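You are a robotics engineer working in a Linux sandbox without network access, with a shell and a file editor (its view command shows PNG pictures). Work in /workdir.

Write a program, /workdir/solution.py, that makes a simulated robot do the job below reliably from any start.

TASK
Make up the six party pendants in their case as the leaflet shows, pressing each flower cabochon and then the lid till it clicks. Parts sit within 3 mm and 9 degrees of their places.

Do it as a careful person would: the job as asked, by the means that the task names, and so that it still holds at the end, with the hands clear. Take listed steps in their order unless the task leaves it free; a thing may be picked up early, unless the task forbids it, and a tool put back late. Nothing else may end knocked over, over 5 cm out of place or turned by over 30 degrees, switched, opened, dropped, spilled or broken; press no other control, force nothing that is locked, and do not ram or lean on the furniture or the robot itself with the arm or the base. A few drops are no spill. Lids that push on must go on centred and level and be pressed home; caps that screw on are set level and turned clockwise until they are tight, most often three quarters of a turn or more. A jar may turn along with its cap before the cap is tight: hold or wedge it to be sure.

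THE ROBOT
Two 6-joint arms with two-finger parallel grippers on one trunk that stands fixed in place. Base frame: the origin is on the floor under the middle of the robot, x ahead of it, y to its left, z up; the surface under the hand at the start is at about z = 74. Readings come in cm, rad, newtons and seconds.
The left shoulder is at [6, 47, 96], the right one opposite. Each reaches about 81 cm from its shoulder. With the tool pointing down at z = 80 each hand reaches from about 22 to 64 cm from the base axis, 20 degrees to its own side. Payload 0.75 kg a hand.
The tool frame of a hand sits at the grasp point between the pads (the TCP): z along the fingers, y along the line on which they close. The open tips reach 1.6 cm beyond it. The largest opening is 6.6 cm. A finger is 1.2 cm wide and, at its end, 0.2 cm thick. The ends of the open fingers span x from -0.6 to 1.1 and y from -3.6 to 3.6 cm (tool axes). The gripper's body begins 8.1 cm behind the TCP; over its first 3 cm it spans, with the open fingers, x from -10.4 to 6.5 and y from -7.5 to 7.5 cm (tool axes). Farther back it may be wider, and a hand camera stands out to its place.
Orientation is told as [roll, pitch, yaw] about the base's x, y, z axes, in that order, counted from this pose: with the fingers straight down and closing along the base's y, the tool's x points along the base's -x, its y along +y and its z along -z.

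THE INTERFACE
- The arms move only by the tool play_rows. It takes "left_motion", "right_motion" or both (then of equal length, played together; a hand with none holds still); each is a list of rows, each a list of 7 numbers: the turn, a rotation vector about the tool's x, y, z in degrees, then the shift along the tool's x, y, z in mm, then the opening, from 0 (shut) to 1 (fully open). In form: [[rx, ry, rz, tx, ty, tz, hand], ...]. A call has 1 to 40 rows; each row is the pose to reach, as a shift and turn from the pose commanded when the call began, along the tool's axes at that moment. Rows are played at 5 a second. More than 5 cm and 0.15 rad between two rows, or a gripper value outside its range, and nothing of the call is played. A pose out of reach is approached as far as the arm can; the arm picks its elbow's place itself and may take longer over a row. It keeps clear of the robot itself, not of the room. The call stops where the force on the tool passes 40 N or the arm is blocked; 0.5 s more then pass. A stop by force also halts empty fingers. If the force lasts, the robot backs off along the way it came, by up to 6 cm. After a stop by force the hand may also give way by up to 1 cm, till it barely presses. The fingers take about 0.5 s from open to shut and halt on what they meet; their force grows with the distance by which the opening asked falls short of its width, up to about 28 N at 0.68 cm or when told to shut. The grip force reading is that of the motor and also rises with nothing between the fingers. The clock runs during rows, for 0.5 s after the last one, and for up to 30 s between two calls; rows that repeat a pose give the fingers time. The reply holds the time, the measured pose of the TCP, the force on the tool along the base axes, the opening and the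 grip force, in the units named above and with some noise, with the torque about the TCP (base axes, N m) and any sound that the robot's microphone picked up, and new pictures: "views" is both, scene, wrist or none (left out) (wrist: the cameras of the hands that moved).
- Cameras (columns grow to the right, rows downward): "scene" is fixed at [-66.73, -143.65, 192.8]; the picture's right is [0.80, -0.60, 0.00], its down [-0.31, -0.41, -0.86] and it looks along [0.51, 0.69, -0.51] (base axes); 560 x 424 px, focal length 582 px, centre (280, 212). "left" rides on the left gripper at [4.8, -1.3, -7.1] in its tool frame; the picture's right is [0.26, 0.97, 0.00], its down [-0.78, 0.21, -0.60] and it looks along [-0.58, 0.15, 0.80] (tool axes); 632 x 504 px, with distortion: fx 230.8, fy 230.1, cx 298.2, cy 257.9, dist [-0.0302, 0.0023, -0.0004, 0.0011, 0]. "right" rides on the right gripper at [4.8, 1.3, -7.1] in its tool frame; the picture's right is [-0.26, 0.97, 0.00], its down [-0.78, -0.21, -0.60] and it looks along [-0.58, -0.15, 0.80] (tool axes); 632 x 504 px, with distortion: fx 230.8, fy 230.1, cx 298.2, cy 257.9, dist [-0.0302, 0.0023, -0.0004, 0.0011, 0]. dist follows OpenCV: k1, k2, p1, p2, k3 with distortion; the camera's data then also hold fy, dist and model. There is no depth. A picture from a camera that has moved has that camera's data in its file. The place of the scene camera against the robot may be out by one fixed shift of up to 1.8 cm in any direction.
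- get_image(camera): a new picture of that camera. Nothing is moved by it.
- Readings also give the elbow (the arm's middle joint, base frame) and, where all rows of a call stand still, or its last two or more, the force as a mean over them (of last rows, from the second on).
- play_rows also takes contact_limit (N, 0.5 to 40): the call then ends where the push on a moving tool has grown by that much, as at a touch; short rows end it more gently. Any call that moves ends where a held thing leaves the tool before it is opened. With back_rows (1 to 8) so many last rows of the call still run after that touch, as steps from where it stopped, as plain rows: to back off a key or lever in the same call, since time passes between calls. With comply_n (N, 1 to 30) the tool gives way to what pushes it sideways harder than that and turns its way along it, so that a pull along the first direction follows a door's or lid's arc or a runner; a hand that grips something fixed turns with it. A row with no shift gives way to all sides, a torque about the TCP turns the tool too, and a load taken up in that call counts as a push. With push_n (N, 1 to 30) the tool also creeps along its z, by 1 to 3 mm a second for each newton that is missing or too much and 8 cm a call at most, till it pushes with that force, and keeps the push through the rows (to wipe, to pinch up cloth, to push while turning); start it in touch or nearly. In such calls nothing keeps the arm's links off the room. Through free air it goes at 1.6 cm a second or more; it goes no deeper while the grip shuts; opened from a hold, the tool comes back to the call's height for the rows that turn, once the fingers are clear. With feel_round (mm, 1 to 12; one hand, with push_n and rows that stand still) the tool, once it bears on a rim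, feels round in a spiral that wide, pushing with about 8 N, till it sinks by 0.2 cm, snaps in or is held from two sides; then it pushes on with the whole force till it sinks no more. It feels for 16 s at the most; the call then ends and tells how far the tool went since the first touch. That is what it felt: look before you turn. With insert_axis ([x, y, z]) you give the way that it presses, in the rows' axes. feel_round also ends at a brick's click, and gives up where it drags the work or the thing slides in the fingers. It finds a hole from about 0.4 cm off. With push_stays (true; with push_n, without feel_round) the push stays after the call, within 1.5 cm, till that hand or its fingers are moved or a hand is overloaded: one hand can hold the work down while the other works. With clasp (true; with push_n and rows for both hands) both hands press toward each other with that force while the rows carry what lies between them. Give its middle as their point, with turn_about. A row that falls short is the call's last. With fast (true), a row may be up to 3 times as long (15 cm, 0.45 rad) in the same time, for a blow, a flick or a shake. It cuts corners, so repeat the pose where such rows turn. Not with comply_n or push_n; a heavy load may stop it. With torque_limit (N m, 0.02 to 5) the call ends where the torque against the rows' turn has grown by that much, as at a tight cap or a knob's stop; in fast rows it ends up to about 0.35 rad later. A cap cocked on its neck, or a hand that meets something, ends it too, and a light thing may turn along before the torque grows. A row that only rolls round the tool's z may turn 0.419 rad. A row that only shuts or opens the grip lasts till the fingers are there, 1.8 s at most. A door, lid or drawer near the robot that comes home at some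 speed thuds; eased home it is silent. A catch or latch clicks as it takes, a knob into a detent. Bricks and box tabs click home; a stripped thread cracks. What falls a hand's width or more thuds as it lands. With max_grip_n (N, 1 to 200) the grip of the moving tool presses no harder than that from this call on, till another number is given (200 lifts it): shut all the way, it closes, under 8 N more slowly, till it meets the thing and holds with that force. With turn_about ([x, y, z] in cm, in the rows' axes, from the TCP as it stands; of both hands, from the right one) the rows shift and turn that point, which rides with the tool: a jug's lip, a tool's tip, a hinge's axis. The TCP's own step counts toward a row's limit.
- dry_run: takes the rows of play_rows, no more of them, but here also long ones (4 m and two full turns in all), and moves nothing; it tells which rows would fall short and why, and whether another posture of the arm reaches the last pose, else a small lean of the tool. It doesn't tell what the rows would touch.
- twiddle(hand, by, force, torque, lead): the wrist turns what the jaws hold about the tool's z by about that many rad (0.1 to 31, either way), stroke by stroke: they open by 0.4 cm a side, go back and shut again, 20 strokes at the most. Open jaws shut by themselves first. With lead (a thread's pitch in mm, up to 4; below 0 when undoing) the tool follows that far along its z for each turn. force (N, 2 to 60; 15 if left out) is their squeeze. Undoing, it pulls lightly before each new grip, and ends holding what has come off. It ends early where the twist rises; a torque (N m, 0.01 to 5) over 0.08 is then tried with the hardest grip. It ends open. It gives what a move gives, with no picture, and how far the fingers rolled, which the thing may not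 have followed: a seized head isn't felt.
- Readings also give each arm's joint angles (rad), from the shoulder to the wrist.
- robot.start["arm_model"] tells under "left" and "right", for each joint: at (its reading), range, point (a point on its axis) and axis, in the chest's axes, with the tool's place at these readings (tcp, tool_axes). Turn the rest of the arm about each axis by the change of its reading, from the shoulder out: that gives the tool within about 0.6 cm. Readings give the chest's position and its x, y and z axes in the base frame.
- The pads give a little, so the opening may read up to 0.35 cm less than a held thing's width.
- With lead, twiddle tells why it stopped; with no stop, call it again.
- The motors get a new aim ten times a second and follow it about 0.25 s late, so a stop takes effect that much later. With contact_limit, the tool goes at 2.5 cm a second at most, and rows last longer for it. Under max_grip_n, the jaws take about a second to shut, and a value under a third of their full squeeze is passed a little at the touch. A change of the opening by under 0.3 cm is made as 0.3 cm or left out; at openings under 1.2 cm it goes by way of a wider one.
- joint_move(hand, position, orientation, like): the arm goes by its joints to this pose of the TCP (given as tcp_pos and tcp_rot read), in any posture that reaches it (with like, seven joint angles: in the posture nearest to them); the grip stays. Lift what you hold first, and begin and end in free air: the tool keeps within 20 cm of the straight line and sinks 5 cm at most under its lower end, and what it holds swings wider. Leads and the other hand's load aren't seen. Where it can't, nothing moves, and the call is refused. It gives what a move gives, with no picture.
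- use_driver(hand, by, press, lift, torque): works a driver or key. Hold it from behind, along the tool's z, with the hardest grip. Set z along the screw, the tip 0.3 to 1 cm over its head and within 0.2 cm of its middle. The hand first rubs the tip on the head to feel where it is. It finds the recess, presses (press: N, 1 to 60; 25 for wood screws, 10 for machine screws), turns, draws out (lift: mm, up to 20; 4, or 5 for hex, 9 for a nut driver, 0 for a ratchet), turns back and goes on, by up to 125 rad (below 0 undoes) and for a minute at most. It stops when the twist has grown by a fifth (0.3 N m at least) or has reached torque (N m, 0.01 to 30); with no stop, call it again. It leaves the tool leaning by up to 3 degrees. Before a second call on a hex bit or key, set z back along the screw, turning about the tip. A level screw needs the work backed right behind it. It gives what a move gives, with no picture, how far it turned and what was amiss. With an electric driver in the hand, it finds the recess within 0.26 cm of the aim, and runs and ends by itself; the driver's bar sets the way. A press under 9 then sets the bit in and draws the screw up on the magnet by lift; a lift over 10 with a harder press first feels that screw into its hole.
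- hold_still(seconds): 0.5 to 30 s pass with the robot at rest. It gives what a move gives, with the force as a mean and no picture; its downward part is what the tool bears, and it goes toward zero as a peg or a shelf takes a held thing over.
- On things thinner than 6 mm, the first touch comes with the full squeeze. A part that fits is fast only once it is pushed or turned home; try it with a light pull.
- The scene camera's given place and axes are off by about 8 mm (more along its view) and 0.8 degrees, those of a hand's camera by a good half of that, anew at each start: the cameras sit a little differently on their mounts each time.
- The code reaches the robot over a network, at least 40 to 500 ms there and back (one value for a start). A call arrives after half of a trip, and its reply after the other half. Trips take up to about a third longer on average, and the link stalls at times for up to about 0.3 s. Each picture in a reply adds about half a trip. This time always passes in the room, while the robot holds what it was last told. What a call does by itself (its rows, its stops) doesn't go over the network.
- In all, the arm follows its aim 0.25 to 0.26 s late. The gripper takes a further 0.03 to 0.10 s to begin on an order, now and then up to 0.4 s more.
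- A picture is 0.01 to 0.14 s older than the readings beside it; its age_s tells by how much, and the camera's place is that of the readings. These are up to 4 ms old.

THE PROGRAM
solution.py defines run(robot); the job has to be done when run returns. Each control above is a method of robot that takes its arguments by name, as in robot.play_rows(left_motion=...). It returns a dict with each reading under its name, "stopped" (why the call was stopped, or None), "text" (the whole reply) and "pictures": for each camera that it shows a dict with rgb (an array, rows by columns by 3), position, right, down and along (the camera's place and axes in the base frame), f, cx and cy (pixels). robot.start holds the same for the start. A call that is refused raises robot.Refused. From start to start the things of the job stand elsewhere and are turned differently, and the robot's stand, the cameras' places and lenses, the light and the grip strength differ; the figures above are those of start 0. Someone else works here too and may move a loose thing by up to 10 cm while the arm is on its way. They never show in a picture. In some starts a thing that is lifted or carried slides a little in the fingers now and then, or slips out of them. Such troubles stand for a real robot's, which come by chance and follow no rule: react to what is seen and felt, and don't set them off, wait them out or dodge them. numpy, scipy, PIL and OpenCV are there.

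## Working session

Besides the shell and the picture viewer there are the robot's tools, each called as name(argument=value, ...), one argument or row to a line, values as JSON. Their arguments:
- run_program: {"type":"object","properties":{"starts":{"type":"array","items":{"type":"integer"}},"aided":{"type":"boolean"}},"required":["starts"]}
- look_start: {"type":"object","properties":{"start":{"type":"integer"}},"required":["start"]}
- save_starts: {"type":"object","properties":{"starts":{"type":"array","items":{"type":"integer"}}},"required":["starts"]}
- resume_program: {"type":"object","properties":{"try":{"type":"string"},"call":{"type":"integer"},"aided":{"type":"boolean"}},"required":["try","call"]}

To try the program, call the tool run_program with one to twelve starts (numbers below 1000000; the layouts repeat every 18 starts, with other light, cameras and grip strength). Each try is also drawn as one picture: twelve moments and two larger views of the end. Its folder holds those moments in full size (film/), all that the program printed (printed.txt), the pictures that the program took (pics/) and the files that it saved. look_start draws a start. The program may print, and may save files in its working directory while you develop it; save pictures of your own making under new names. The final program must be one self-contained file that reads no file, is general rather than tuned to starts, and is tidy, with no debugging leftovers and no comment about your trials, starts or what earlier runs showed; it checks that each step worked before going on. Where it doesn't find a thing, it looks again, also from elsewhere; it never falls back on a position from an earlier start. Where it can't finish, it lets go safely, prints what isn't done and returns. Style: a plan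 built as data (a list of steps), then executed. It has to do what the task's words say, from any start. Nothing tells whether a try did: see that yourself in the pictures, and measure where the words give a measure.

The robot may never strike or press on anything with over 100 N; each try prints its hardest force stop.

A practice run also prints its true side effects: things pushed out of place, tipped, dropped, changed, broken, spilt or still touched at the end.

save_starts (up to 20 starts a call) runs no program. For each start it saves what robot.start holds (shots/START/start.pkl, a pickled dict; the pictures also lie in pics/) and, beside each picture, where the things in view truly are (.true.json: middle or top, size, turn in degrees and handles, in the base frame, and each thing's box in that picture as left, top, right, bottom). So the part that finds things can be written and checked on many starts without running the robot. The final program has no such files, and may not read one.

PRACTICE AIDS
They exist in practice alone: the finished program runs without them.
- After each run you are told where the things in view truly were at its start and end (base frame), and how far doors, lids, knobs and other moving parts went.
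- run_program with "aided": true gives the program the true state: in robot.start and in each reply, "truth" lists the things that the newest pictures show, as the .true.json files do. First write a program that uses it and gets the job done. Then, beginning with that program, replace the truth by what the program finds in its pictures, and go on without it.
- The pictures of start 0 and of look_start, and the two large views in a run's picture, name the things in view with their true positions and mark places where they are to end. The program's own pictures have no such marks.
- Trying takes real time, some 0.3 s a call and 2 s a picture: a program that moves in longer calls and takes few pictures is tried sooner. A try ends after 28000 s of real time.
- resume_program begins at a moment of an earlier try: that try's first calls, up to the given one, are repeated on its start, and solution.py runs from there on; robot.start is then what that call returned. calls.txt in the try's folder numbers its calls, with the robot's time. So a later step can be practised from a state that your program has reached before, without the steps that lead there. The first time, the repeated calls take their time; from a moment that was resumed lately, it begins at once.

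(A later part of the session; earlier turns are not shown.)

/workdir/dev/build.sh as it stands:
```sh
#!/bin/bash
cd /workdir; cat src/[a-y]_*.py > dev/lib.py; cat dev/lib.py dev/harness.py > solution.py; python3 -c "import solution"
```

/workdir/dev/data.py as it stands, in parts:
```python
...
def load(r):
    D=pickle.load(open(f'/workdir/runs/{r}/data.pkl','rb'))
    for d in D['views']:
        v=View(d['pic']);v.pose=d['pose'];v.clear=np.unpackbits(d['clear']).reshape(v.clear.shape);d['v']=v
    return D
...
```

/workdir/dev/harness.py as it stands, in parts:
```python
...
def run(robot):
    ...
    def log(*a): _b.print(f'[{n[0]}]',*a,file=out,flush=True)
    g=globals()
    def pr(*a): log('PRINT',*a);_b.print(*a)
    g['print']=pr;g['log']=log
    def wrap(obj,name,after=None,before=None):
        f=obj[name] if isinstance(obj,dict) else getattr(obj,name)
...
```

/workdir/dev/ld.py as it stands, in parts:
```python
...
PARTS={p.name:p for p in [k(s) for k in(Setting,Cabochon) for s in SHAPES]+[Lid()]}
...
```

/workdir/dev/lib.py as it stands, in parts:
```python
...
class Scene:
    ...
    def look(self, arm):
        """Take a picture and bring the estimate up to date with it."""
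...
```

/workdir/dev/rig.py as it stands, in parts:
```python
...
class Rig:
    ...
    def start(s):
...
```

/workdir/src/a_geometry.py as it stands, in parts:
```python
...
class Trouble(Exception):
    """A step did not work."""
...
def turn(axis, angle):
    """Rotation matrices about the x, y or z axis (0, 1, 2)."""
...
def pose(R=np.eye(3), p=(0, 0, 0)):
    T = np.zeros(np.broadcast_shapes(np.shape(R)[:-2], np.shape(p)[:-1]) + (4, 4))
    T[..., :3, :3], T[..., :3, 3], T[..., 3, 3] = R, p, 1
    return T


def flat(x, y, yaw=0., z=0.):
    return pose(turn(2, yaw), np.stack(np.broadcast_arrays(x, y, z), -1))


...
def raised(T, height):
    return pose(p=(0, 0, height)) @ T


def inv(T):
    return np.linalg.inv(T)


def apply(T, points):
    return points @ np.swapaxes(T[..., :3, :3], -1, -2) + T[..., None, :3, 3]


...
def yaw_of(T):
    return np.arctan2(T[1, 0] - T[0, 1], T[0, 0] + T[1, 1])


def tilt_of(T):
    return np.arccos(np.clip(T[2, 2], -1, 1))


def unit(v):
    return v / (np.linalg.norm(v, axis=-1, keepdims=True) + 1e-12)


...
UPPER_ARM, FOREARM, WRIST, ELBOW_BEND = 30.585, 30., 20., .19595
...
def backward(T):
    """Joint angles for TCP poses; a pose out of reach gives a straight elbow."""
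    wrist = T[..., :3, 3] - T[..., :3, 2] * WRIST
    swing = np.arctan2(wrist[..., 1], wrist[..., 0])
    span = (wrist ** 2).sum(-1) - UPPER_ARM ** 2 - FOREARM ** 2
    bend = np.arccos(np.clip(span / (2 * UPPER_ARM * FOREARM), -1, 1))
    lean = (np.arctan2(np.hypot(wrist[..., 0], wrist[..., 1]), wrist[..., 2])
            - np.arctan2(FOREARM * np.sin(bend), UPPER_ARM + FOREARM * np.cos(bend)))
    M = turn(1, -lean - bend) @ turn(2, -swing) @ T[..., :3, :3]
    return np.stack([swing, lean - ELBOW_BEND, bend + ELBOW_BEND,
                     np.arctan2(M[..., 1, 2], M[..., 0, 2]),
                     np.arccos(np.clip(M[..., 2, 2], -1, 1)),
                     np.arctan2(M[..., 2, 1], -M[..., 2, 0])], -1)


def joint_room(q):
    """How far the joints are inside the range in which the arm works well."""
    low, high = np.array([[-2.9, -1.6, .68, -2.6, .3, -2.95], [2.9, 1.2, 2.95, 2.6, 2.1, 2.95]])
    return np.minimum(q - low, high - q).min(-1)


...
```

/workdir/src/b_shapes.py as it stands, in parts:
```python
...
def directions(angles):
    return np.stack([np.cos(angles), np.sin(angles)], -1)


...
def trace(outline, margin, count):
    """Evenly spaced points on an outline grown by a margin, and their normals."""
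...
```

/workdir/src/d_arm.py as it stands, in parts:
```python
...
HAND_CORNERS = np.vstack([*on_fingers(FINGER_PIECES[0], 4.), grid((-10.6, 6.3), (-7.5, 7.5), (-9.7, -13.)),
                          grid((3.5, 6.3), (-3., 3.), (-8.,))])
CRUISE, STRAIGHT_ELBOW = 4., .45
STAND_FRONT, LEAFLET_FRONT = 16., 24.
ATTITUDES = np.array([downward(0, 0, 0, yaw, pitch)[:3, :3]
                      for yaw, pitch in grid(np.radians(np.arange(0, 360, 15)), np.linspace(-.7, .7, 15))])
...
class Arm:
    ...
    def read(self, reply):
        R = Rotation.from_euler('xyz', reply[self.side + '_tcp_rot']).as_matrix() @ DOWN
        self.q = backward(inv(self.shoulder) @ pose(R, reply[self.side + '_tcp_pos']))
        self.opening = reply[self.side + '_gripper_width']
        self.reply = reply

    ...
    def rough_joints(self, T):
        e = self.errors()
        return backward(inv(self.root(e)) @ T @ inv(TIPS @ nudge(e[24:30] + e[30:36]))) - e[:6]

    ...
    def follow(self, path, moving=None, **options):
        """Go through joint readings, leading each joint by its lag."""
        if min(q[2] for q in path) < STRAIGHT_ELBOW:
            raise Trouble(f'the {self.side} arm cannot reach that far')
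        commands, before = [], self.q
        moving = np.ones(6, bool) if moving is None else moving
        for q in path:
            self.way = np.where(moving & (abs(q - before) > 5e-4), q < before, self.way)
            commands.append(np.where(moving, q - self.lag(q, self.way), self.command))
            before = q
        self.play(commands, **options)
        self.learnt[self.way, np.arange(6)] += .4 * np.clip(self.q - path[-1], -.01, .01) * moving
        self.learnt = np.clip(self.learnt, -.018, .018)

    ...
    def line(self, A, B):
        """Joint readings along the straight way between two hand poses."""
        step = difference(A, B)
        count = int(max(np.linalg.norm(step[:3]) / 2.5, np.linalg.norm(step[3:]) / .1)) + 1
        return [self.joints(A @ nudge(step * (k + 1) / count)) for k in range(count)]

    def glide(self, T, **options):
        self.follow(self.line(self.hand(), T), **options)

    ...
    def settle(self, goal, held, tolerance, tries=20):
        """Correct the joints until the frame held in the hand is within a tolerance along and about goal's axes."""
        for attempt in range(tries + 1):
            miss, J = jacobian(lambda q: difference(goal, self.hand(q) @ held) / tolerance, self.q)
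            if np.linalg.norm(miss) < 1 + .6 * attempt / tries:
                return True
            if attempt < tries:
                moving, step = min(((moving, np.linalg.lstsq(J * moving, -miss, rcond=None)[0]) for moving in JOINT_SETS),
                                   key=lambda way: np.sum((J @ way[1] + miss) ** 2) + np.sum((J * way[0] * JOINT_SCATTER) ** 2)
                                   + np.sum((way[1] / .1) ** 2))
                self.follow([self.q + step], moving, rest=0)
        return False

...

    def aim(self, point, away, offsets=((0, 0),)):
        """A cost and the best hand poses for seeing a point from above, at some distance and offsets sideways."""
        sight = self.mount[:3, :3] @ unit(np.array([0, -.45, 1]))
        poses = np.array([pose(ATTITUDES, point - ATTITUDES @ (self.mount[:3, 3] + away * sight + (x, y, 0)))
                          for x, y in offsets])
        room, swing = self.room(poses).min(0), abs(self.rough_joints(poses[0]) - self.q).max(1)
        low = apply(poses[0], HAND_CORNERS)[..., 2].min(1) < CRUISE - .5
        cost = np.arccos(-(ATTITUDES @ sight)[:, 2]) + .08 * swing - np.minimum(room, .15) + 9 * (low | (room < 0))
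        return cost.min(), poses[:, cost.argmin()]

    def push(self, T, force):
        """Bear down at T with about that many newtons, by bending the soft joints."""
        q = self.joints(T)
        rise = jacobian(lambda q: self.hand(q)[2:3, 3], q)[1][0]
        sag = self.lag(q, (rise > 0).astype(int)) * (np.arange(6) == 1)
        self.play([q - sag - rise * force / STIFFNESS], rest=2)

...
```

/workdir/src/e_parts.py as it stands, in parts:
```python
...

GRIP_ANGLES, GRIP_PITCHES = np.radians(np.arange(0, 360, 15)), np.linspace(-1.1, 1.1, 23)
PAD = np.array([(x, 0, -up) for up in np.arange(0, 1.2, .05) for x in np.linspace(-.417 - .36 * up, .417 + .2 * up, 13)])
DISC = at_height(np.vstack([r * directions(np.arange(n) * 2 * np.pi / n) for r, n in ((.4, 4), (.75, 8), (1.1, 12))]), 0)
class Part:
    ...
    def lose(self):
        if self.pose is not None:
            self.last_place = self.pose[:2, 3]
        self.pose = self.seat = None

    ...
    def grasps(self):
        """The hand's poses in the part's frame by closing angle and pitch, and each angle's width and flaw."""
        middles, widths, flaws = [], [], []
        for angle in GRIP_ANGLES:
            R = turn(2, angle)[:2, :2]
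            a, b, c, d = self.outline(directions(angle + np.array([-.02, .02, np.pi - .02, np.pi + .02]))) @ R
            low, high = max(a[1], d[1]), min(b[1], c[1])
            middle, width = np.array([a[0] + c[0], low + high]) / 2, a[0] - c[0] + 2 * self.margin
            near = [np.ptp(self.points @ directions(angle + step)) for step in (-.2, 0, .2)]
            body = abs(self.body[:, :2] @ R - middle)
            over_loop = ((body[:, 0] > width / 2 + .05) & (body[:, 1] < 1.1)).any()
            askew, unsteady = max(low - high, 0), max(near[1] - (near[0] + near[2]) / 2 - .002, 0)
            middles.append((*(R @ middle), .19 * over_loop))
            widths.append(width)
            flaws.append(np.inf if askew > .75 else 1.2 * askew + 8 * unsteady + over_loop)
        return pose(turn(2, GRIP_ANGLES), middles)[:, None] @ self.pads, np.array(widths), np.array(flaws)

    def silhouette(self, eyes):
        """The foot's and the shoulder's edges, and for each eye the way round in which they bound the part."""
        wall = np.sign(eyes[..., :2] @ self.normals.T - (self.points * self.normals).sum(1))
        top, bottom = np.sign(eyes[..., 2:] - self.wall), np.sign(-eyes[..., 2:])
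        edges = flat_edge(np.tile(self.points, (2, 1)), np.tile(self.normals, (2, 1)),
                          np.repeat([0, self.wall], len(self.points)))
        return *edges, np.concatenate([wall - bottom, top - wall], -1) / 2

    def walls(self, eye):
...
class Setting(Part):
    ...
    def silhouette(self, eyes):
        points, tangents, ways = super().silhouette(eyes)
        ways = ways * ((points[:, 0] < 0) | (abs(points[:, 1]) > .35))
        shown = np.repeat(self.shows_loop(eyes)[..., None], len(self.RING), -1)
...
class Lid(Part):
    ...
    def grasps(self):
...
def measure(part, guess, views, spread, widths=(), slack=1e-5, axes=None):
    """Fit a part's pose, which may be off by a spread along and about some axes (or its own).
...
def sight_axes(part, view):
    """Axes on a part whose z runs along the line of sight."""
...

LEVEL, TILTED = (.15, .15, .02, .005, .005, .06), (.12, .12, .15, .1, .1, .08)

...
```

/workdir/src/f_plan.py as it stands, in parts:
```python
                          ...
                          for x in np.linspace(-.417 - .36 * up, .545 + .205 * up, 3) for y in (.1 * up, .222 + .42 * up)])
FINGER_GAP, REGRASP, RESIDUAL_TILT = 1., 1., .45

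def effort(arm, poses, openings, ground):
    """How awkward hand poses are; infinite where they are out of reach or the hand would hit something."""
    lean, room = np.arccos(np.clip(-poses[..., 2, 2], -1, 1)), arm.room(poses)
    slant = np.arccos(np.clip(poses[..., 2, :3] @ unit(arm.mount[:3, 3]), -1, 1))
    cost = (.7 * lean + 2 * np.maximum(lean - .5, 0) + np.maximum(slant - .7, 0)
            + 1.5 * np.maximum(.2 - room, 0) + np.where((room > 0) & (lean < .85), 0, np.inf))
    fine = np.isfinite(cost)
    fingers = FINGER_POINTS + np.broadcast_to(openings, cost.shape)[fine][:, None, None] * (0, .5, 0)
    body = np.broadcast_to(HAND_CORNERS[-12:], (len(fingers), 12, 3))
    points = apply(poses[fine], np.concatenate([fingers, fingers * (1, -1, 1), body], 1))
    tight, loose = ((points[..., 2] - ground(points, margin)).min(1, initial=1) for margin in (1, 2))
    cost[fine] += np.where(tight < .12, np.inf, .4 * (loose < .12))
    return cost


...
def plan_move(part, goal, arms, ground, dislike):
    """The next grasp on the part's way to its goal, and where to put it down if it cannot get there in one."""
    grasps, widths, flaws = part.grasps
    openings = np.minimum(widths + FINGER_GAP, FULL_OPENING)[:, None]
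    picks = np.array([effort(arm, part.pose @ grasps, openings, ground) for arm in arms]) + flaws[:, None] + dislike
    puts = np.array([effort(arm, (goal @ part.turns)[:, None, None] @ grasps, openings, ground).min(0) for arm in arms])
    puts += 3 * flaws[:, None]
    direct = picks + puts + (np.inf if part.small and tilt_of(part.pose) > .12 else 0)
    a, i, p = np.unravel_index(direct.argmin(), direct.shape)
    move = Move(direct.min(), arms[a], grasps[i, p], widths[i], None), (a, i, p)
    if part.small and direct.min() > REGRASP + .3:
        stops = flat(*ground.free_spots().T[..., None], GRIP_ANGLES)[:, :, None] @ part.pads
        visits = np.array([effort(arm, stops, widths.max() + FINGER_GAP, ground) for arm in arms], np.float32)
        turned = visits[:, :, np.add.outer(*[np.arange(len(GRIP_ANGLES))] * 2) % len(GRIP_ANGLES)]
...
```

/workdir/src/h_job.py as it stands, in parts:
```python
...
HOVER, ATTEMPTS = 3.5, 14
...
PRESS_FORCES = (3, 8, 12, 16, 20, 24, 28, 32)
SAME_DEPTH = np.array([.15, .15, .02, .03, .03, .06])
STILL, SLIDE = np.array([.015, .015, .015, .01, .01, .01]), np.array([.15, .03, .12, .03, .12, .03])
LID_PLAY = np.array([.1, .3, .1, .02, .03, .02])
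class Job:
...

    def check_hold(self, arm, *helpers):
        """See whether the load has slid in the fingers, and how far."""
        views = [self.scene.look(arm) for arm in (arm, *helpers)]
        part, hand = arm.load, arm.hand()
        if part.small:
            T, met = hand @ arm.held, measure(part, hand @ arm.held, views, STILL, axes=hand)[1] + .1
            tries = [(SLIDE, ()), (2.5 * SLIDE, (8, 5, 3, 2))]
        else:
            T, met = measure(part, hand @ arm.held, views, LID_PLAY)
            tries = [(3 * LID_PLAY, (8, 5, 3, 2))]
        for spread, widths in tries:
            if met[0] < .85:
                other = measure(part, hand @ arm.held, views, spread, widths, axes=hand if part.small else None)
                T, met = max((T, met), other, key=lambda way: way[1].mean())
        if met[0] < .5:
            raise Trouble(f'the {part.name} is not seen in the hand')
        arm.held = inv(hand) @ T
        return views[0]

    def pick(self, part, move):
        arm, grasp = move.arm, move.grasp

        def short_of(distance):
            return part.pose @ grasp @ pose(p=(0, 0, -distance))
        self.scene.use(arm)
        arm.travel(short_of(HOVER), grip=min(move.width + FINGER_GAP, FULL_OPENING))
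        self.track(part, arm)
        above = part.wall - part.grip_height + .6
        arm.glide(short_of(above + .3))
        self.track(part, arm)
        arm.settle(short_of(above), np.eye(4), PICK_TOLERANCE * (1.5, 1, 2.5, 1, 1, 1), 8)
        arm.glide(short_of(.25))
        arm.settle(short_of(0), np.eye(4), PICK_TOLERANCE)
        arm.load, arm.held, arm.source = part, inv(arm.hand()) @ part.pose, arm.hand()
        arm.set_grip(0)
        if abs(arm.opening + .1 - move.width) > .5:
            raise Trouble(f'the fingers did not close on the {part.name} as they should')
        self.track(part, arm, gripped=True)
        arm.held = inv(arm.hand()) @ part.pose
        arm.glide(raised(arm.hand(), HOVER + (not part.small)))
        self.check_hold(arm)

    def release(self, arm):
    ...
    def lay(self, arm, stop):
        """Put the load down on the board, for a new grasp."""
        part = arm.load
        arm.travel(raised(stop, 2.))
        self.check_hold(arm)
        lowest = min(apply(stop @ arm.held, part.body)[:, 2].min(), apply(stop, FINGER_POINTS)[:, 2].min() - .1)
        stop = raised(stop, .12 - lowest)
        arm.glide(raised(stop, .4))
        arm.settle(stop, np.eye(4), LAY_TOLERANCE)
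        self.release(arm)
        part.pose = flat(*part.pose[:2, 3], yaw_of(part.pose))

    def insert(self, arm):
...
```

View /tmp/o.png

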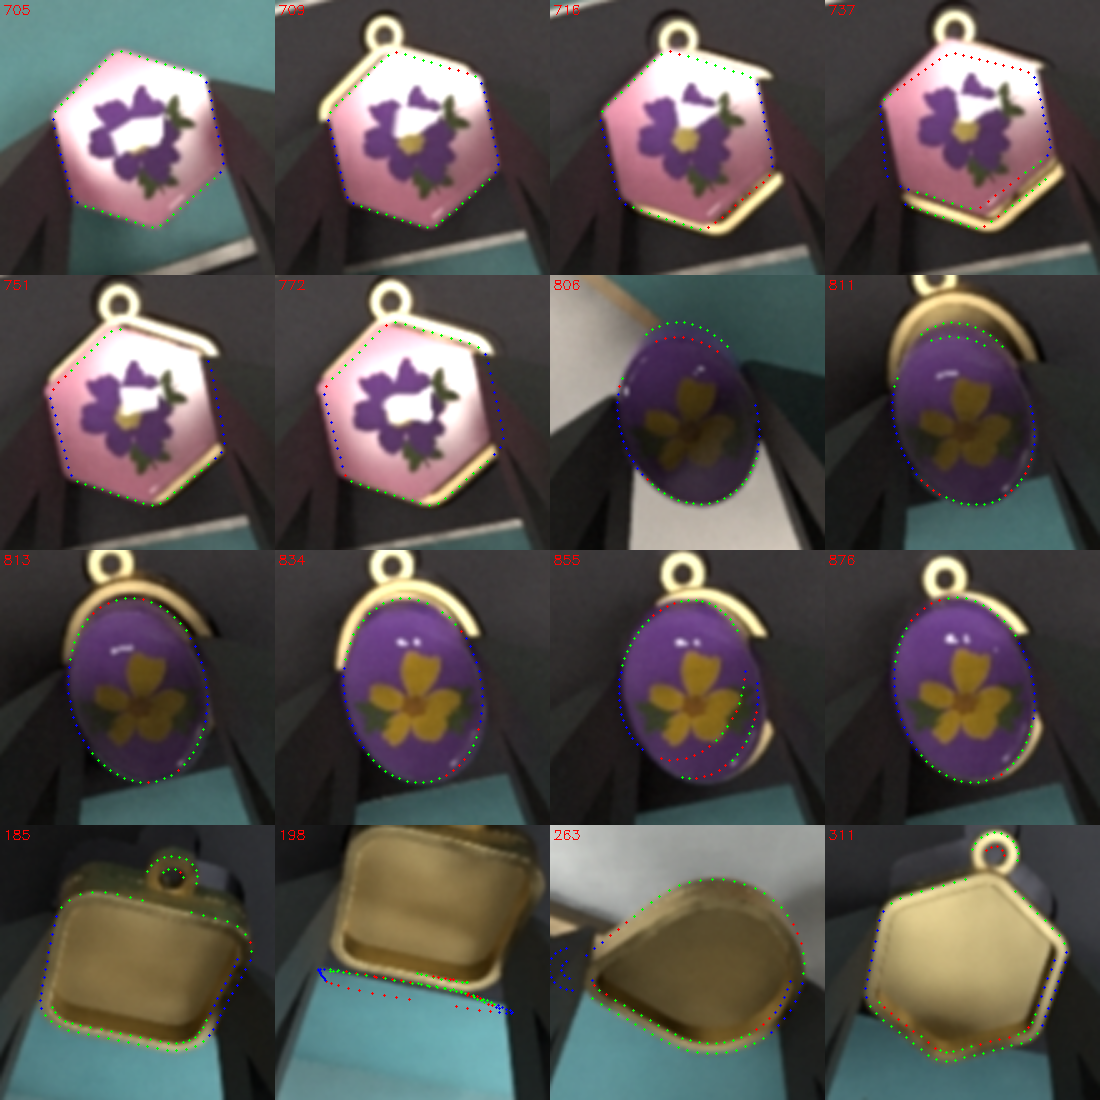

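```bash
cd /workdir; python3 - <<'E'
p='src/e_parts.py';s=open(p).read()
i=s.index("        middles, widths, flaws = [], [], []");j=s.index("    def silhouette(self, eyes):\n        \"\"\"The foot")
s=s[:i]+'''        middles, widths, flaws = [], [], []
        points, normals = trace(self.outline, self.margin, 360)
        for angle in GRIP_ANGLES:
            R = turn(2, angle)[:2, :2]
            across, along = (points @ R).T
            facing, slope = (normals @ R).T
            lines = np.arange(-.9, .91, .05)
            under = abs(along - lines[:, None]) < .1
            slopes = np.array([np.average(slope + 0 * under, 1, under & (facing * side > 0)) for side in (1, -1)])
            askew = abs(slopes).max(0)
            k = np.argmin(askew + .02 * abs(lines))
            touched = across[abs(along - lines[k]) < .4]
            middle, width = np.array([touched.min() + touched.max(), 2 * lines[k]]) / 2, np.ptp(touched)
            near = [np.ptp(points @ directions(angle + step)) for step in (-.2, 0, .2)]
            unsteady = max(near[1] - (near[0] + near[2]) / 2 - .002, 0)
            body = abs(self.body[:, :2] @ R - middle)
            over_loop = (body[2 * len(self.points[::2]):] * (1, -1) > (width / 2 + .05, -1.1)).all(1).any()
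            middles.append((*(R @ middle), .19 * over_loop))
            widths.append(width)
            flaws.append(np.inf if askew[k] > .33 else 3 * askew[k] + 8 * unsteady + over_loop)
        return pose(turn(2, GRIP_ANGLES), middles)[:, None] @ self.pads, np.array(widths), np.array(flaws)

'''+s[j:]
s=s.replace("np.linspace(-1.1, 1.1, 23)","np.linspace(-1.6, 1.6, 33)").replace("np.arange(0, 1.2, .05) for x","np.arange(0, .8, .05) for x")
s=s.replace("LEVEL, TILTED = (.15, .15, .02, .005, .005, .06)","LEVEL, TILTED = (.15, .15, .02, .002, .002, .06)")
open(p,'w').write(s)

p='src/a_geometry.py';s=open(p).read()
s=s.replace("a pose out of reach gives a straight elbow.","one out of reach is approached with the elbow almost straight.")
s=s.replace("bend = np.arccos(np.clip(span / (2 * UPPER_ARM * FOREARM), -1, 1))","bend = np.arccos(np.clip(span / (2 * UPPER_ARM * FOREARM), -1, .975))")
s=s.replace("[[-2.9, -1.6, .68,","[[-2.9, -1.6, .55,")
open(p,'w').write(s)

p='src/d_arm.py';s=open(p).read()
s=s.replace("CRUISE, STRAIGHT_ELBOW = 4., .45","CRUISE, STRAIGHT_ELBOW = 4., .38")
s=s.replace("""        if min(q[2] for q in path) < STRAIGHT_ELBOW:
            raise Trouble(f'the {self.side} arm cannot reach that far')
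""","")
s=s.replace("""                                   + np.sum((way[1] / .1) ** 2))""","""                                   + np.sum((way[1] / .1) ** 2) + 1e6 * (way[1][2] < min(STRAIGHT_ELBOW - self.q[2], 0)))""")
i=s.index("    def aim(");j=s.index("    def push(")
s=s[:i]+'''    def aim(self, point, away, offsets=((0, 0),)):
        """A cost and the best hand poses for seeing a point from above, from some distance and with offsets."""
        sight = self.mount[:3, :3] @ unit(np.array([0, -.45, 1]))
        extra, R = np.repeat([0, 4, 9], len(ATTITUDES)), np.tile(ATTITUDES, (3, 1, 1))
        seen = self.mount[:3, 3] + (away + extra[:, None]) * sight
        poses = np.array([pose(R, point - np.einsum('kij,kj->ki', R, seen + (x, y, 0))) for x, y in offsets])
        room, swing = self.room(poses).min(0), abs(self.rough_joints(poses[0]) - self.q).max(1)
        low = apply(poses, HAND_CORNERS)[..., 2].min((0, 2)) < CRUISE - .5
        cost = (np.arccos(-(R @ sight)[:, 2]) + .1 * extra + .08 * swing - np.minimum(room, .25)
                + 9 * (low | (room < 0)))
        return cost.min(), poses[:, cost.argmin()]

'''+s[j:]
open(p,'w').write(s)

p='src/f_plan.py';s=open(p).read()
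s=s.replace("1., 1., .45","1., 1., 1.").replace("1.5 * np.maximum(.2 - room, 0)","2.5 * np.maximum(.3 - room, 0)").replace("(lean < .85)","(lean < .92)")
s=s.replace("    picks = np.array([effort(arm, part.pose @ grasps, openings, ground) for arm in arms]) + flaws[:, None] + dislike","    picks = np.array([effort(arm, part.pose @ grasps, openings, ground) for arm in arms])\n    picks += flaws[:, None] * (1 + abs(GRIP_PITCHES)) + dislike")
open(p,'w').write(s)

p='src/h_job.py';s=open(p).read()
i=s.index("    def check_hold(");j=s.index("    def pick(")
s=s[:i]+'''    def check_hold(self, arm, *helpers):
        """See whether the load has slid in the fingers, and how far."""
        views = [self.scene.look(arm) for arm in (arm, *helpers)]
        part, hand = arm.load, arm.hand()
        part.pose = hand @ arm.held
        if part.small:
            T, met = part.pose, measure(part, part.pose, views, STILL, axes=hand)[1].mean() + .1
            searches = [(.85, SHIFT, hand), (.55, SWIVEL, hand)]
        else:
            T, met, searches = None, 0, [(1, LID_PLAY, None), (.7, 3 * LID_PLAY, None)]
        for enough, spread, axes in searches:
            if met < enough:
                slid, shares = measure(part, part.pose, views, spread, (5, 3, 2), axes=axes)
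                if shares.mean() > met:
                    T, met = slid, shares.mean()
        if met < .5:
            raise Trouble(f'the {part.name} is not seen in the hand')
        # What seems to have slid upward only looks too large: move it back along the line of sight.
        sight = sight_axes(part, views[0])[:3, 2]
        T = pose(p=sight * part.small * max(T[2, 3] - part.pose[2, 3], 0) / max(-sight[2], .5)) @ T
        arm.held = inv(hand) @ T
        return views[0]

'''+s[j:]
s=s.replace("""SAME_DEPTH = np.array([.15, .15, .02, .03, .03, .06])
STILL, SLIDE = np.array([.015, .015, .015, .01, .01, .01]), np.array([.15, .03, .12, .03, .12, .03])""","""SAME_DEPTH, STILL = np.array([.15, .15, .02, .01, .01, .05]), np.array([.015, .015, .015, .005, .005, .005])
SHIFT, SWIVEL = np.array([.15, .02, .15, .005, .01, .01]), np.array([.3, .05, .3, .03, .12, .1])""")
s=s.replace("""        arm.glide(raised(arm.hand(), HOVER + (not part.small)))
        self.check_hold(arm)
""","""        lifted = raised(arm.hand(), 1.3 if part.small else 2.5)
        arm.follow(arm.line(arm.hand(), lifted) + arm.line(lifted, lifted @ pose(p=(0, 0, -2.5))))
        self.check_hold(arm)
""")
s=s.replace("""        part.pose = flat(*part.pose[:2, 3], yaw_of(part.pose))
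""","""        if tilt_of(part.pose) > .25:
            part.lose()
        else:
            part.pose = flat(*part.pose[:2, 3], yaw_of(part.pose))
""")
open(p,'w').write(s)
E
dev/build.sh; cd dev; python3 p5.py 0 5 10 14 16 7; python3 -c "
from ld import *
class R: start=pickle.load(open('/workdir/shots/0/start.pkl','rb'))
print(R.start['arm_model']['left']['range'])
for n in ('teardrop setting','square setting','green cabochon'): print(PARTS[n].grasps[1][:13], PARTS[n].grasps[0][:13,16,:2,3].T)"
```

```text
round setting  [1. 1. 1. 0. 0. 0. 0. 0. 0. 0. 1. 1. 1.]
square setting [1.   2.06  inf 0.35  inf 1.06 0.   1.06  inf 0.35  inf 2.06 1.  ]
teardrop setti [1.27 1.94  inf 0.53 0.02 0.05 0.03 0.04 0.03 0.53  inf 1.95 1.27]
hexagon settin [1.4  2.1  1.   1.09 0.4  1.1  0.   1.09 0.4  1.1  1.   2.09 1.4 ]
oval setting   [1.21 1.64 1.84 0.75 0.57 0.31 0.01 0.32 0.57 0.74 1.83 1.63 1.21]
triangle setti [1.03 2.1  1.39 1.1  0.03 1.1  0.39 1.1  0.03 1.1  1.39 2.1  1.03]
red cabochon   [0. 0. 0. 0. 0. 0. 0. 0. 0. 0. 0. 0. 0.]
yellow cabocho [0.   1.07  inf 0.39  inf 1.06 0.   1.07  inf 0.39  inf 1.06 0.  ]
blue cabochon  [0.35 1.21  inf 0.53 0.01 0.04 0.04 0.06 0.02 0.53  inf  inf 0.35]
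pink cabochon  [0.37 1.09 0.   1.1  0.37 1.09 0.   1.1  0.37 1.09 0.   1.1  0.37]
purple cabocho [0.22 0.74 0.98 0.88 0.65 0.35 0.01 0.35 0.66 0.85 1.   0.77 0.22]
green cabochon [0.03 1.1  0.46 1.1  0.03 1.1  0.46 1.1  0.03 1.1  0.46 1.1  0.03]
0 rou:L0 squ:L-2 tea:L0(-12,21)L-1 hex:L-2 ova:L3(-13,-6)R2 tri:L0(-13,-6)R0 red:R0(-13,-6)L0 yel:R0(-13,-6)L0 blu:R11(-13,-9)L2 pin:R-2 pur:R2 gre:R1 lid:L2 7s
5 rou:L0 squ:L-1 tea:L-8(-13,24)L-1 hex:L3 ova:L5(-13,-3)L5 tri:L4(-13,-12)R-2 red:R0(-13,-9)L0 yel:R5(-13,-6)L0 blu:R3(-13,-9)L-1 pin:R6 pur:R5 gre:R-5 lid:L2 9s
10 rou:L0 squ:L0 tea:L-3 hex:L3 ova:L5 tri:L5 red:R0(-13,-9)L0 yel:R0(-13,-9)L0 blu:R-1(-13,-9)L-1 pin:L5(-13,-12)L4 pur:R5 gre:R12(-13,-31)R-2 lid:L2 9s
14 rou:L0 squ:L2(-13,-3)L0 hex:L0(-13,-3)L3 ova:L0(-13,-3)R2 tri:L-2(-13,-6)R0 red:R0(-13,-3)L0 yel:R0(-13,-3)L0 blu:L-1 pin:R-3 pur:R2 gre:R13(-13,-27)R0 lid:L2 7s
16 rou:L-2(-13,15)L2 squ:L-3(-13,9)L3 tea:L5 ova:L0(-13,-0)R5 tri:L-13(-14,-8)R-2 red:R-1(-13,-6)L3 yel:R0(-13,-6)L4 blu:R-2(-13,-6)L5 pin:L5 pur:R5 gre:R10(-14,-29)R-2 lid:L3 11s
7 rou:L0 squ:L0 tea:L4 hex:L-2(-13,9)L5 ova:L0(-13,-0)R4 tri:L2(-13,-6)R-1 red:R1(-13,-3)L0 yel:R0(-13,-6)L2 blu:L5 pin:R-1(-13,-9)L5 pur:R3 gre:L-6(-14,-9)R-2 lid:L4 9s
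[[-3.05433, 3.05433], [-1.81514, 1.22173], [0.0, 0.0], [0.03491, 3.10669], [-3.05433, 3.05433], [-1.8326, 2.19911], [-3.05433, 3.05433]]
[3.54 3.49 3.32 2.99 2.87 2.87 2.87 2.87 2.87 2.99 3.31 3.49 3.54] [[-0.    0.04  0.14 -0.14 -0.36 -0.38 -0.37 -0.33 -0.36 -0.14  0.14  0.04 -0.  ]
 [ 0.02 -0.23 -0.36 -0.11  0.01  0.01  0.    0.   -0.01  0.11  0.36  0.23 -0.02]]
[3.02 3.33 3.61 3.69 3.61 3.33 3.02 3.33 3.61 3.69 3.61 3.33 3.02] [[ 0.   -0.   -0.01 -0.01 -0.02 -0.02 -0.02 -0.02 -0.02 -0.01 -0.01 -0.   -0.  ]
 [ 0.02  0.02  0.02  0.01  0.01  0.    0.   -0.   -0.01 -0.01 -0.02 -0.02 -0.02]]
[2.8  2.96 3.1  2.96 2.8  2.96 3.1  2.96 2.8  2.96 3.1  2.96 2.8 ] [[ 0.33  0.25  0.32  0.02 -0.18 -0.31 -0.67 -0.31 -0.18  0.02  0.32  0.25  0.33]
 [ 0.02 -0.17 -0.55 -0.31 -0.28 -0.12  0.    0.13  0.28  0.31  0.55  0.17 -0.02]]
```

```bash
cd /workdir; sed -i 's/SAME_DEPTH, STILL = np.array(\[.15, .15, .02, .01, .01, .05\])/SAME_DEPTH, STILL = np.array([.15, .15, .02, .01, .01, .08])/' src/h_job.py; python3 - <<'E'
p='/workdir/dev/harness.py';s=open(p).read()
s=s.replace("def pr(*a): log('PRINT',*a);_b.print(*a)","def pr(*a):\n        log('PRINT',*a)\n        if a[0].startswith(('All','Not')): _b.print(a[0][:60])")
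open(p,'w').write(s)
E
dev/build.sh
```

```text
(no output)
```

run_program(
  starts=[0,5,10,14,16],
  aided=true,
)

```text
start 0: the program ran to its end; ended at 1622 s after 1029 calls; force stops 0; side effects: none; picture: runs/018_start0/film.png
truly, at the start (base frame, cm): round pendant setting middle [54.1, 37.0, 75.5], turned 122.0 degrees; square pendant setting middle [56.2, 11.7, 75.5], turned 45.0 degrees; teardrop pendant setting middle [26.8, 31.7, 74.4], turned -157.0 degrees; hexagon pendant setting middle [54.3, 25.7, 75.5], turned 94.0 degrees; oval pendant setting middle [27.5, 18.5, 75.1], turned 72.0 degrees; triangle pendant setting middle [46.7, 29.8, 75.5], turned -78.0 degrees; red flower cabochon middle [37.2, -28.0, 75.7], turned 127.0 degrees; yellow flower cabochon middle [43.5, -25.7, 75.7], turned 31.0 degrees; blue flower cabochon middle [59.1, -12.0, 75.3], turned 71.0 degrees; pink flower cabochon middle [56.7, -23.1, 75.7], turned 108.0 degrees; purple flower cabochon middle [32.4, -29.8, 75.7], turned 88.0 degrees; green flower cabochon middle [30.3, 4.3, 75.7], turned 89.0 degrees; clear pendant case lid middle [36.0, 4.0, 76.2], turned -90.0 degrees; long pendant case middle [47.0, 4.0, 75.8], turned -90.0 degrees; teal project board middle [43.5, 4.0, 74.5], turned -90.0 degrees
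truly, at the end (base frame, cm): round pendant setting middle [46.5, 18.3, 76.3], turned -90.0 degrees; square pendant setting middle [46.4, 12.6, 76.3], turned -90.0 degrees; teardrop pendant setting middle [46.5, 7.1, 76.3], turned -91.0 degrees; hexagon pendant setting middle [46.4, 1.3, 76.3], turned -92.0 degrees; oval pendant setting middle [46.4, -4.2, 76.3], turned -90.0 degrees; triangle pendant setting middle [46.4, -9.9, 76.3], turned -90.0 degrees; red flower cabochon middle [46.2, 18.3, 76.8], turned 50.0 degrees; yellow flower cabochon middle [46.2, 12.6, 76.8], turned -1.0 degrees; blue flower cabochon middle [46.2, 7.1, 76.8], turned -93.0 degrees; pink flower cabochon middle [46.1, 1.4, 76.8], turned 88.0 degrees; purple flower cabochon middle [46.1, -4.2, 76.8], turned -90.0 degrees; clear pendant case lid middle [46.5, 4.2, 76.8], turned -90.0 degrees
All six pendants are made up and the case is shut.

start 5: the program ran to its end; ended at 4784 s after 2399 calls; force stops 0; side effects: none; picture: runs/018_start5/film.png
truly, at the start (base frame, cm): round pendant setting middle [34.3, 19.2, 75.5], turned 108.0 degrees; square pendant setting middle [33.9, 40.1, 75.5], turned 38.0 degrees; teardrop pendant setting middle [62.9, 2.5, 75.5], turned 169.0 degrees; hexagon pendant setting middle [33.9, 8.9, 75.5], turned 114.0 degrees; oval pendant setting middle [61.4, 8.2, 75.5], turned -178.0 degrees; triangle pendant setting middle [62.4, 18.6, 75.5], turned -167.0 degrees; red flower cabochon middle [57.2, -28.6, 74.6], turned 94.0 degrees; yellow flower cabochon middle [34.9, -25.9, 75.2], turned 84.0 degrees; blue flower cabochon middle [63.4, -23.4, 75.7], turned 14.0 degrees; pink flower cabochon middle [55.2, -13.1,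 75.7], turned 94.0 degrees; purple flower cabochon middle [42.7, -21.5, 75.7], turned -43.0 degrees; green flower cabochon middle [61.4, -7.8, 75.7], turned 149.0 degrees; clear pendant case lid middle [41.0, 9.0, 76.2], turned -90.0 degrees; teal project board middle [48.5, 9.0, 74.5], turned -90.0 degrees; long pendant case middle [52.0, 9.0, 75.8], turned -90.0 degrees
truly, at the end (base frame, cm): round pendant setting middle [51.7, 23.1, 76.3], turned -91.0 degrees; square pendant setting middle [51.7, 17.5, 76.3], turned -90.0 degrees; teardrop pendant setting middle [51.7, 11.9, 76.3], turned -91.0 degrees; hexagon pendant setting middle [51.7, 6.3, 76.3], turned -90.0 degrees; oval pendant setting middle [51.8, 0.6, 76.3], turned -91.0 degrees; triangle pendant setting middle [51.7, -5.0, 76.3], turned -90.0 degrees; red flower cabochon middle [51.4, 23.1, 76.8], turned 46.0 degrees; yellow flower cabochon middle [51.4, 17.5, 76.8], turned 180.0 degrees; blue flower cabochon middle [51.4, 11.9, 76.8], turned -88.0 degrees; pink flower cabochon middle [51.4, 6.3, 76.8], turned -153.0 degrees; purple flower cabochon middle [51.5, 0.6, 76.8], turned 87.0 degrees; green flower cabochon middle [50.7, -5.4, 77.1], turned 148.0 degrees; clear pendant case lid middle [41.0, 9.0, 76.2], turned -90.0 degrees; teal project board middle [48.5, 9.0, 74.5], turned -90.0 degrees; long pendant case middle [51.7, 9.1, 75.8], turned -90.0 degrees
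Not done: put the green cabochon on; press the green cabocho

start 10: the program ran to its end; ended at 1310 s after 709 calls; force stops 0; side effects: none; picture: runs/018_start10/film.png
truly, at the start (base frame, cm): round pendant setting middle [48.1, 42.4, 75.5], turned 128.0 degrees; square pendant setting middle [34.3, 29.7, 75.5], turned -89.0 degrees; teardrop pendant setting middle [62.0, 17.1, 75.5], turned -43.0 degrees; hexagon pendant setting middle [60.6, 28.9, 75.5], turned -177.0 degrees; oval pendant setting middle [39.7, 36.5, 75.5], turned -78.0 degrees; triangle pendant setting middle [53.2, 32.3, 75.5], turned 12.0 degrees; red flower cabochon middle [36.9, -29.2, 74.6], turned 155.0 degrees; yellow flower cabochon middle [36.2, -16.3, 75.7], turned 4.0 degrees; blue flower cabochon middle [51.4, -11.5, 75.7], turned -70.0 degrees; pink flower cabochon middle [32.8, 11.7, 75.2], turned -67.0 degrees; purple flower cabochon middle [51.4, -28.9, 74.6], turned -25.0 degrees; green flower cabochon middle [64.8, -8.7, 74.9], turned -148.0 degrees; clear pendant case lid middle [41.0, 9.0, 76.2], turned -90.0 degrees; teal project board middle [48.5, 9.0, 74.5], turned -90.0 degrees; long pendant case middle [52.0, 9.0, 75.8], turned -90.0 degrees
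truly, at the end (base frame, cm): round pendant setting middle [51.6, 23.1, 76.3], turned -90.0 degrees; square pendant setting middle [51.7, 17.6, 76.3], turned -90.0 degrees; teardrop pendant setting middle [51.7, 11.9, 76.3], turned -89.0 degrees; hexagon pendant setting middle [51.8, 6.3, 76.3], turned -90.0 degrees; oval pendant setting middle [51.8, 0.6, 76.3], turned -91.0 degrees; triangle pendant setting middle [51.7, -4.9, 76.3], turned -90.0 degrees; red flower cabochon middle [51.4, 23.1, 76.8], turned -138.0 degrees; yellow flower cabochon middle [51.4, 17.6, 76.8], turned -90.0 degrees; blue flower cabochon middle [51.4, 11.9, 76.8], turned -88.0 degrees; pink flower cabochon middle [51.5, 6.3, 76.8], turned 88.0 degrees; purple flower cabochon middle [51.5, 0.6, 76.8], turned -91.0 degrees; green flower cabochon middle [64.8, -8.7, 74.9], turned -148.0 degrees; clear pendant case lid middle [41.0, 9.0, 76.2], turned -90.0 degrees; teal project board middle [48.5, 9.0, 74.5], turned -90.0 degrees; long pendant case middle [51.7, 9.1, 75.8], turned -90.0 degrees
Not done: put the green cabochon on; press the green cabocho

start 14: the program ran to its end; ended at 1274 s after 696 calls; force stops 0; side effects: none; picture: runs/018_start14/film.png
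truly, at the start (base frame, cm): round pendant setting middle [51.9, 33.4, 75.5], turned -78.0 degrees; square pendant setting middle [27.0, 11.8, 74.9], turned -95.0 degrees; hexagon pendant setting middle [42.5, 38.9, 75.1], turned -3.0 degrees; oval pendant setting middle [32.0, 30.2, 75.5], turned -65.0 degrees; triangle pendant setting middle [29.7, 39.2, 74.8], turned -65.0 degrees; red flower cabochon middle [52.5, -34.3, 74.6], turned 149.0 degrees; yellow flower cabochon middle [52.1, -19.4, 75.7], turned -149.0 degrees; blue flower cabochon middle [52.6, 12.6, 75.7], turned -5.0 degrees; pink flower cabochon middle [57.9, -18.3, 75.7], turned 85.0 degrees; purple flower cabochon middle [39.3, -26.8, 75.7], turned -160.0 degrees; green flower cabochon middle [27.2, -28.5, 74.9], turned 81.0 degrees; clear pendant case lid middle [36.0, 4.0, 76.2], turned -90.0 degrees; teal project board middle [43.5, 4.0, 74.5], turned -90.0 degrees; long pendant case middle [47.0, 4.0, 75.8], turned -90.0 degrees
truly, at the end (base frame, cm): round pendant setting middle [46.9, 18.0, 76.3], turned -90.0 degrees; square pendant setting middle [46.9, 12.3, 76.3], turned -90.0 degrees; teardrop pendant setting middle [46.8, 6.8, 76.3], turned -90.0 degrees; hexagon pendant setting middle [46.9, 1.2, 76.3], turned -90.0 degrees; oval pendant setting middle [46.9, -4.5, 76.3], turned -89.0 degrees; triangle pendant setting middle [46.9, -10.1, 76.3], turned -89.0 degrees; red flower cabochon middle [46.6, 18.0, 76.8], turned 47.0 degrees; yellow flower cabochon middle [46.6, 12.3, 76.8], turned -180.0 degrees; blue flower cabochon middle [46.5, 6.8, 76.8], turned -90.0 degrees; pink flower cabochon middle [46.6, 1.2, 76.8], turned 90.0 degrees; purple flower cabochon middle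 [46.6, -4.5, 76.8], turned -88.0 degrees; green flower cabochon middle [27.2, -28.5, 74.9], turned 81.0 degrees; clear pendant case lid middle [36.0, 4.0, 76.2], turned -90.0 degrees; long pendant case middle [46.9, 4.0, 75.8], turned -90.0 degrees; teal project board middle [43.5, 4.0, 74.5], turned -90.0 degrees; pendant set leaflet middle [76.6, 3.0, 87.3], turned -103.0 degrees
Not done: put the green cabochon on; press the green cabocho

start 16: the program ran to its end; ended at 1375 s after 817 calls; force stops 0; side effects: none; picture: runs/018_start16/film.png
truly, at the start (base frame, cm): round pendant setting middle [37.5, 17.7, 75.0], turned 179.0 degrees; square pendant setting middle [64.9, 20.3, 75.5], turned 61.0 degrees; teardrop pendant setting middle [39.4, 24.0, 75.5], turned -91.0 degrees; oval pendant setting middle [46.4, 32.8, 75.5], turned 76.0 degrees; triangle pendant setting middle [69.2, 30.8, 75.0], turned -40.0 degrees; red flower cabochon middle [58.9, -28.5, 75.7], turned -57.0 degrees; yellow flower cabochon middle [39.7, -31.8, 74.6], turned -73.0 degrees; blue flower cabochon middle [59.5, -17.8, 75.7], turned -48.0 degrees; pink flower cabochon middle [38.7, -12.5, 75.7], turned -16.0 degrees; purple flower cabochon middle [50.4, -34.9, 74.6], turned 58.0 degrees; green flower cabochon middle [70.2, -21.3, 74.9], turned -47.0 degrees; clear pendant case lid middle [46.0, 4.0, 76.2], turned -90.0 degrees; teal project board middle [53.5, 4.0, 74.5], turned -90.0 degrees; long pendant case middle [57.0, 4.0, 75.8], turned -90.0 degrees
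truly, at the end (base frame, cm): round pendant setting middle [56.8, 18.1, 76.3], turned -91.0 degrees; square pendant setting middle [56.9, 12.5, 76.3], turned -90.0 degrees; teardrop pendant setting middle [56.9, 6.8, 76.3], turned -90.0 degrees; hexagon pendant setting middle [56.9, 1.3, 76.3], turned -90.0 degrees; oval pendant setting middle [56.9, -4.3, 76.3], turned -90.0 degrees; triangle pendant setting middle [56.8, -9.9, 76.3], turned -90.0 degrees; red flower cabochon middle [56.5, 18.1, 76.8], turned -68.0 degrees; yellow flower cabochon middle [56.6, 12.5, 76.8], turned -2.0 degrees; blue flower cabochon middle [56.6, 6.8, 76.8], turned -89.0 degrees; pink flower cabochon middle [56.6, 1.3, 76.8], turned -31.0 degrees; purple flower cabochon middle [56.6, -4.3, 76.8], turned -92.0 degrees; green flower cabochon middle [70.6, -21.3, 74.6], turned -49.0 degrees; clear pendant case lid middle [46.0, 4.0, 76.2], turned -90.0 degrees
Not done: put the green cabochon on; press the green cabocho
```

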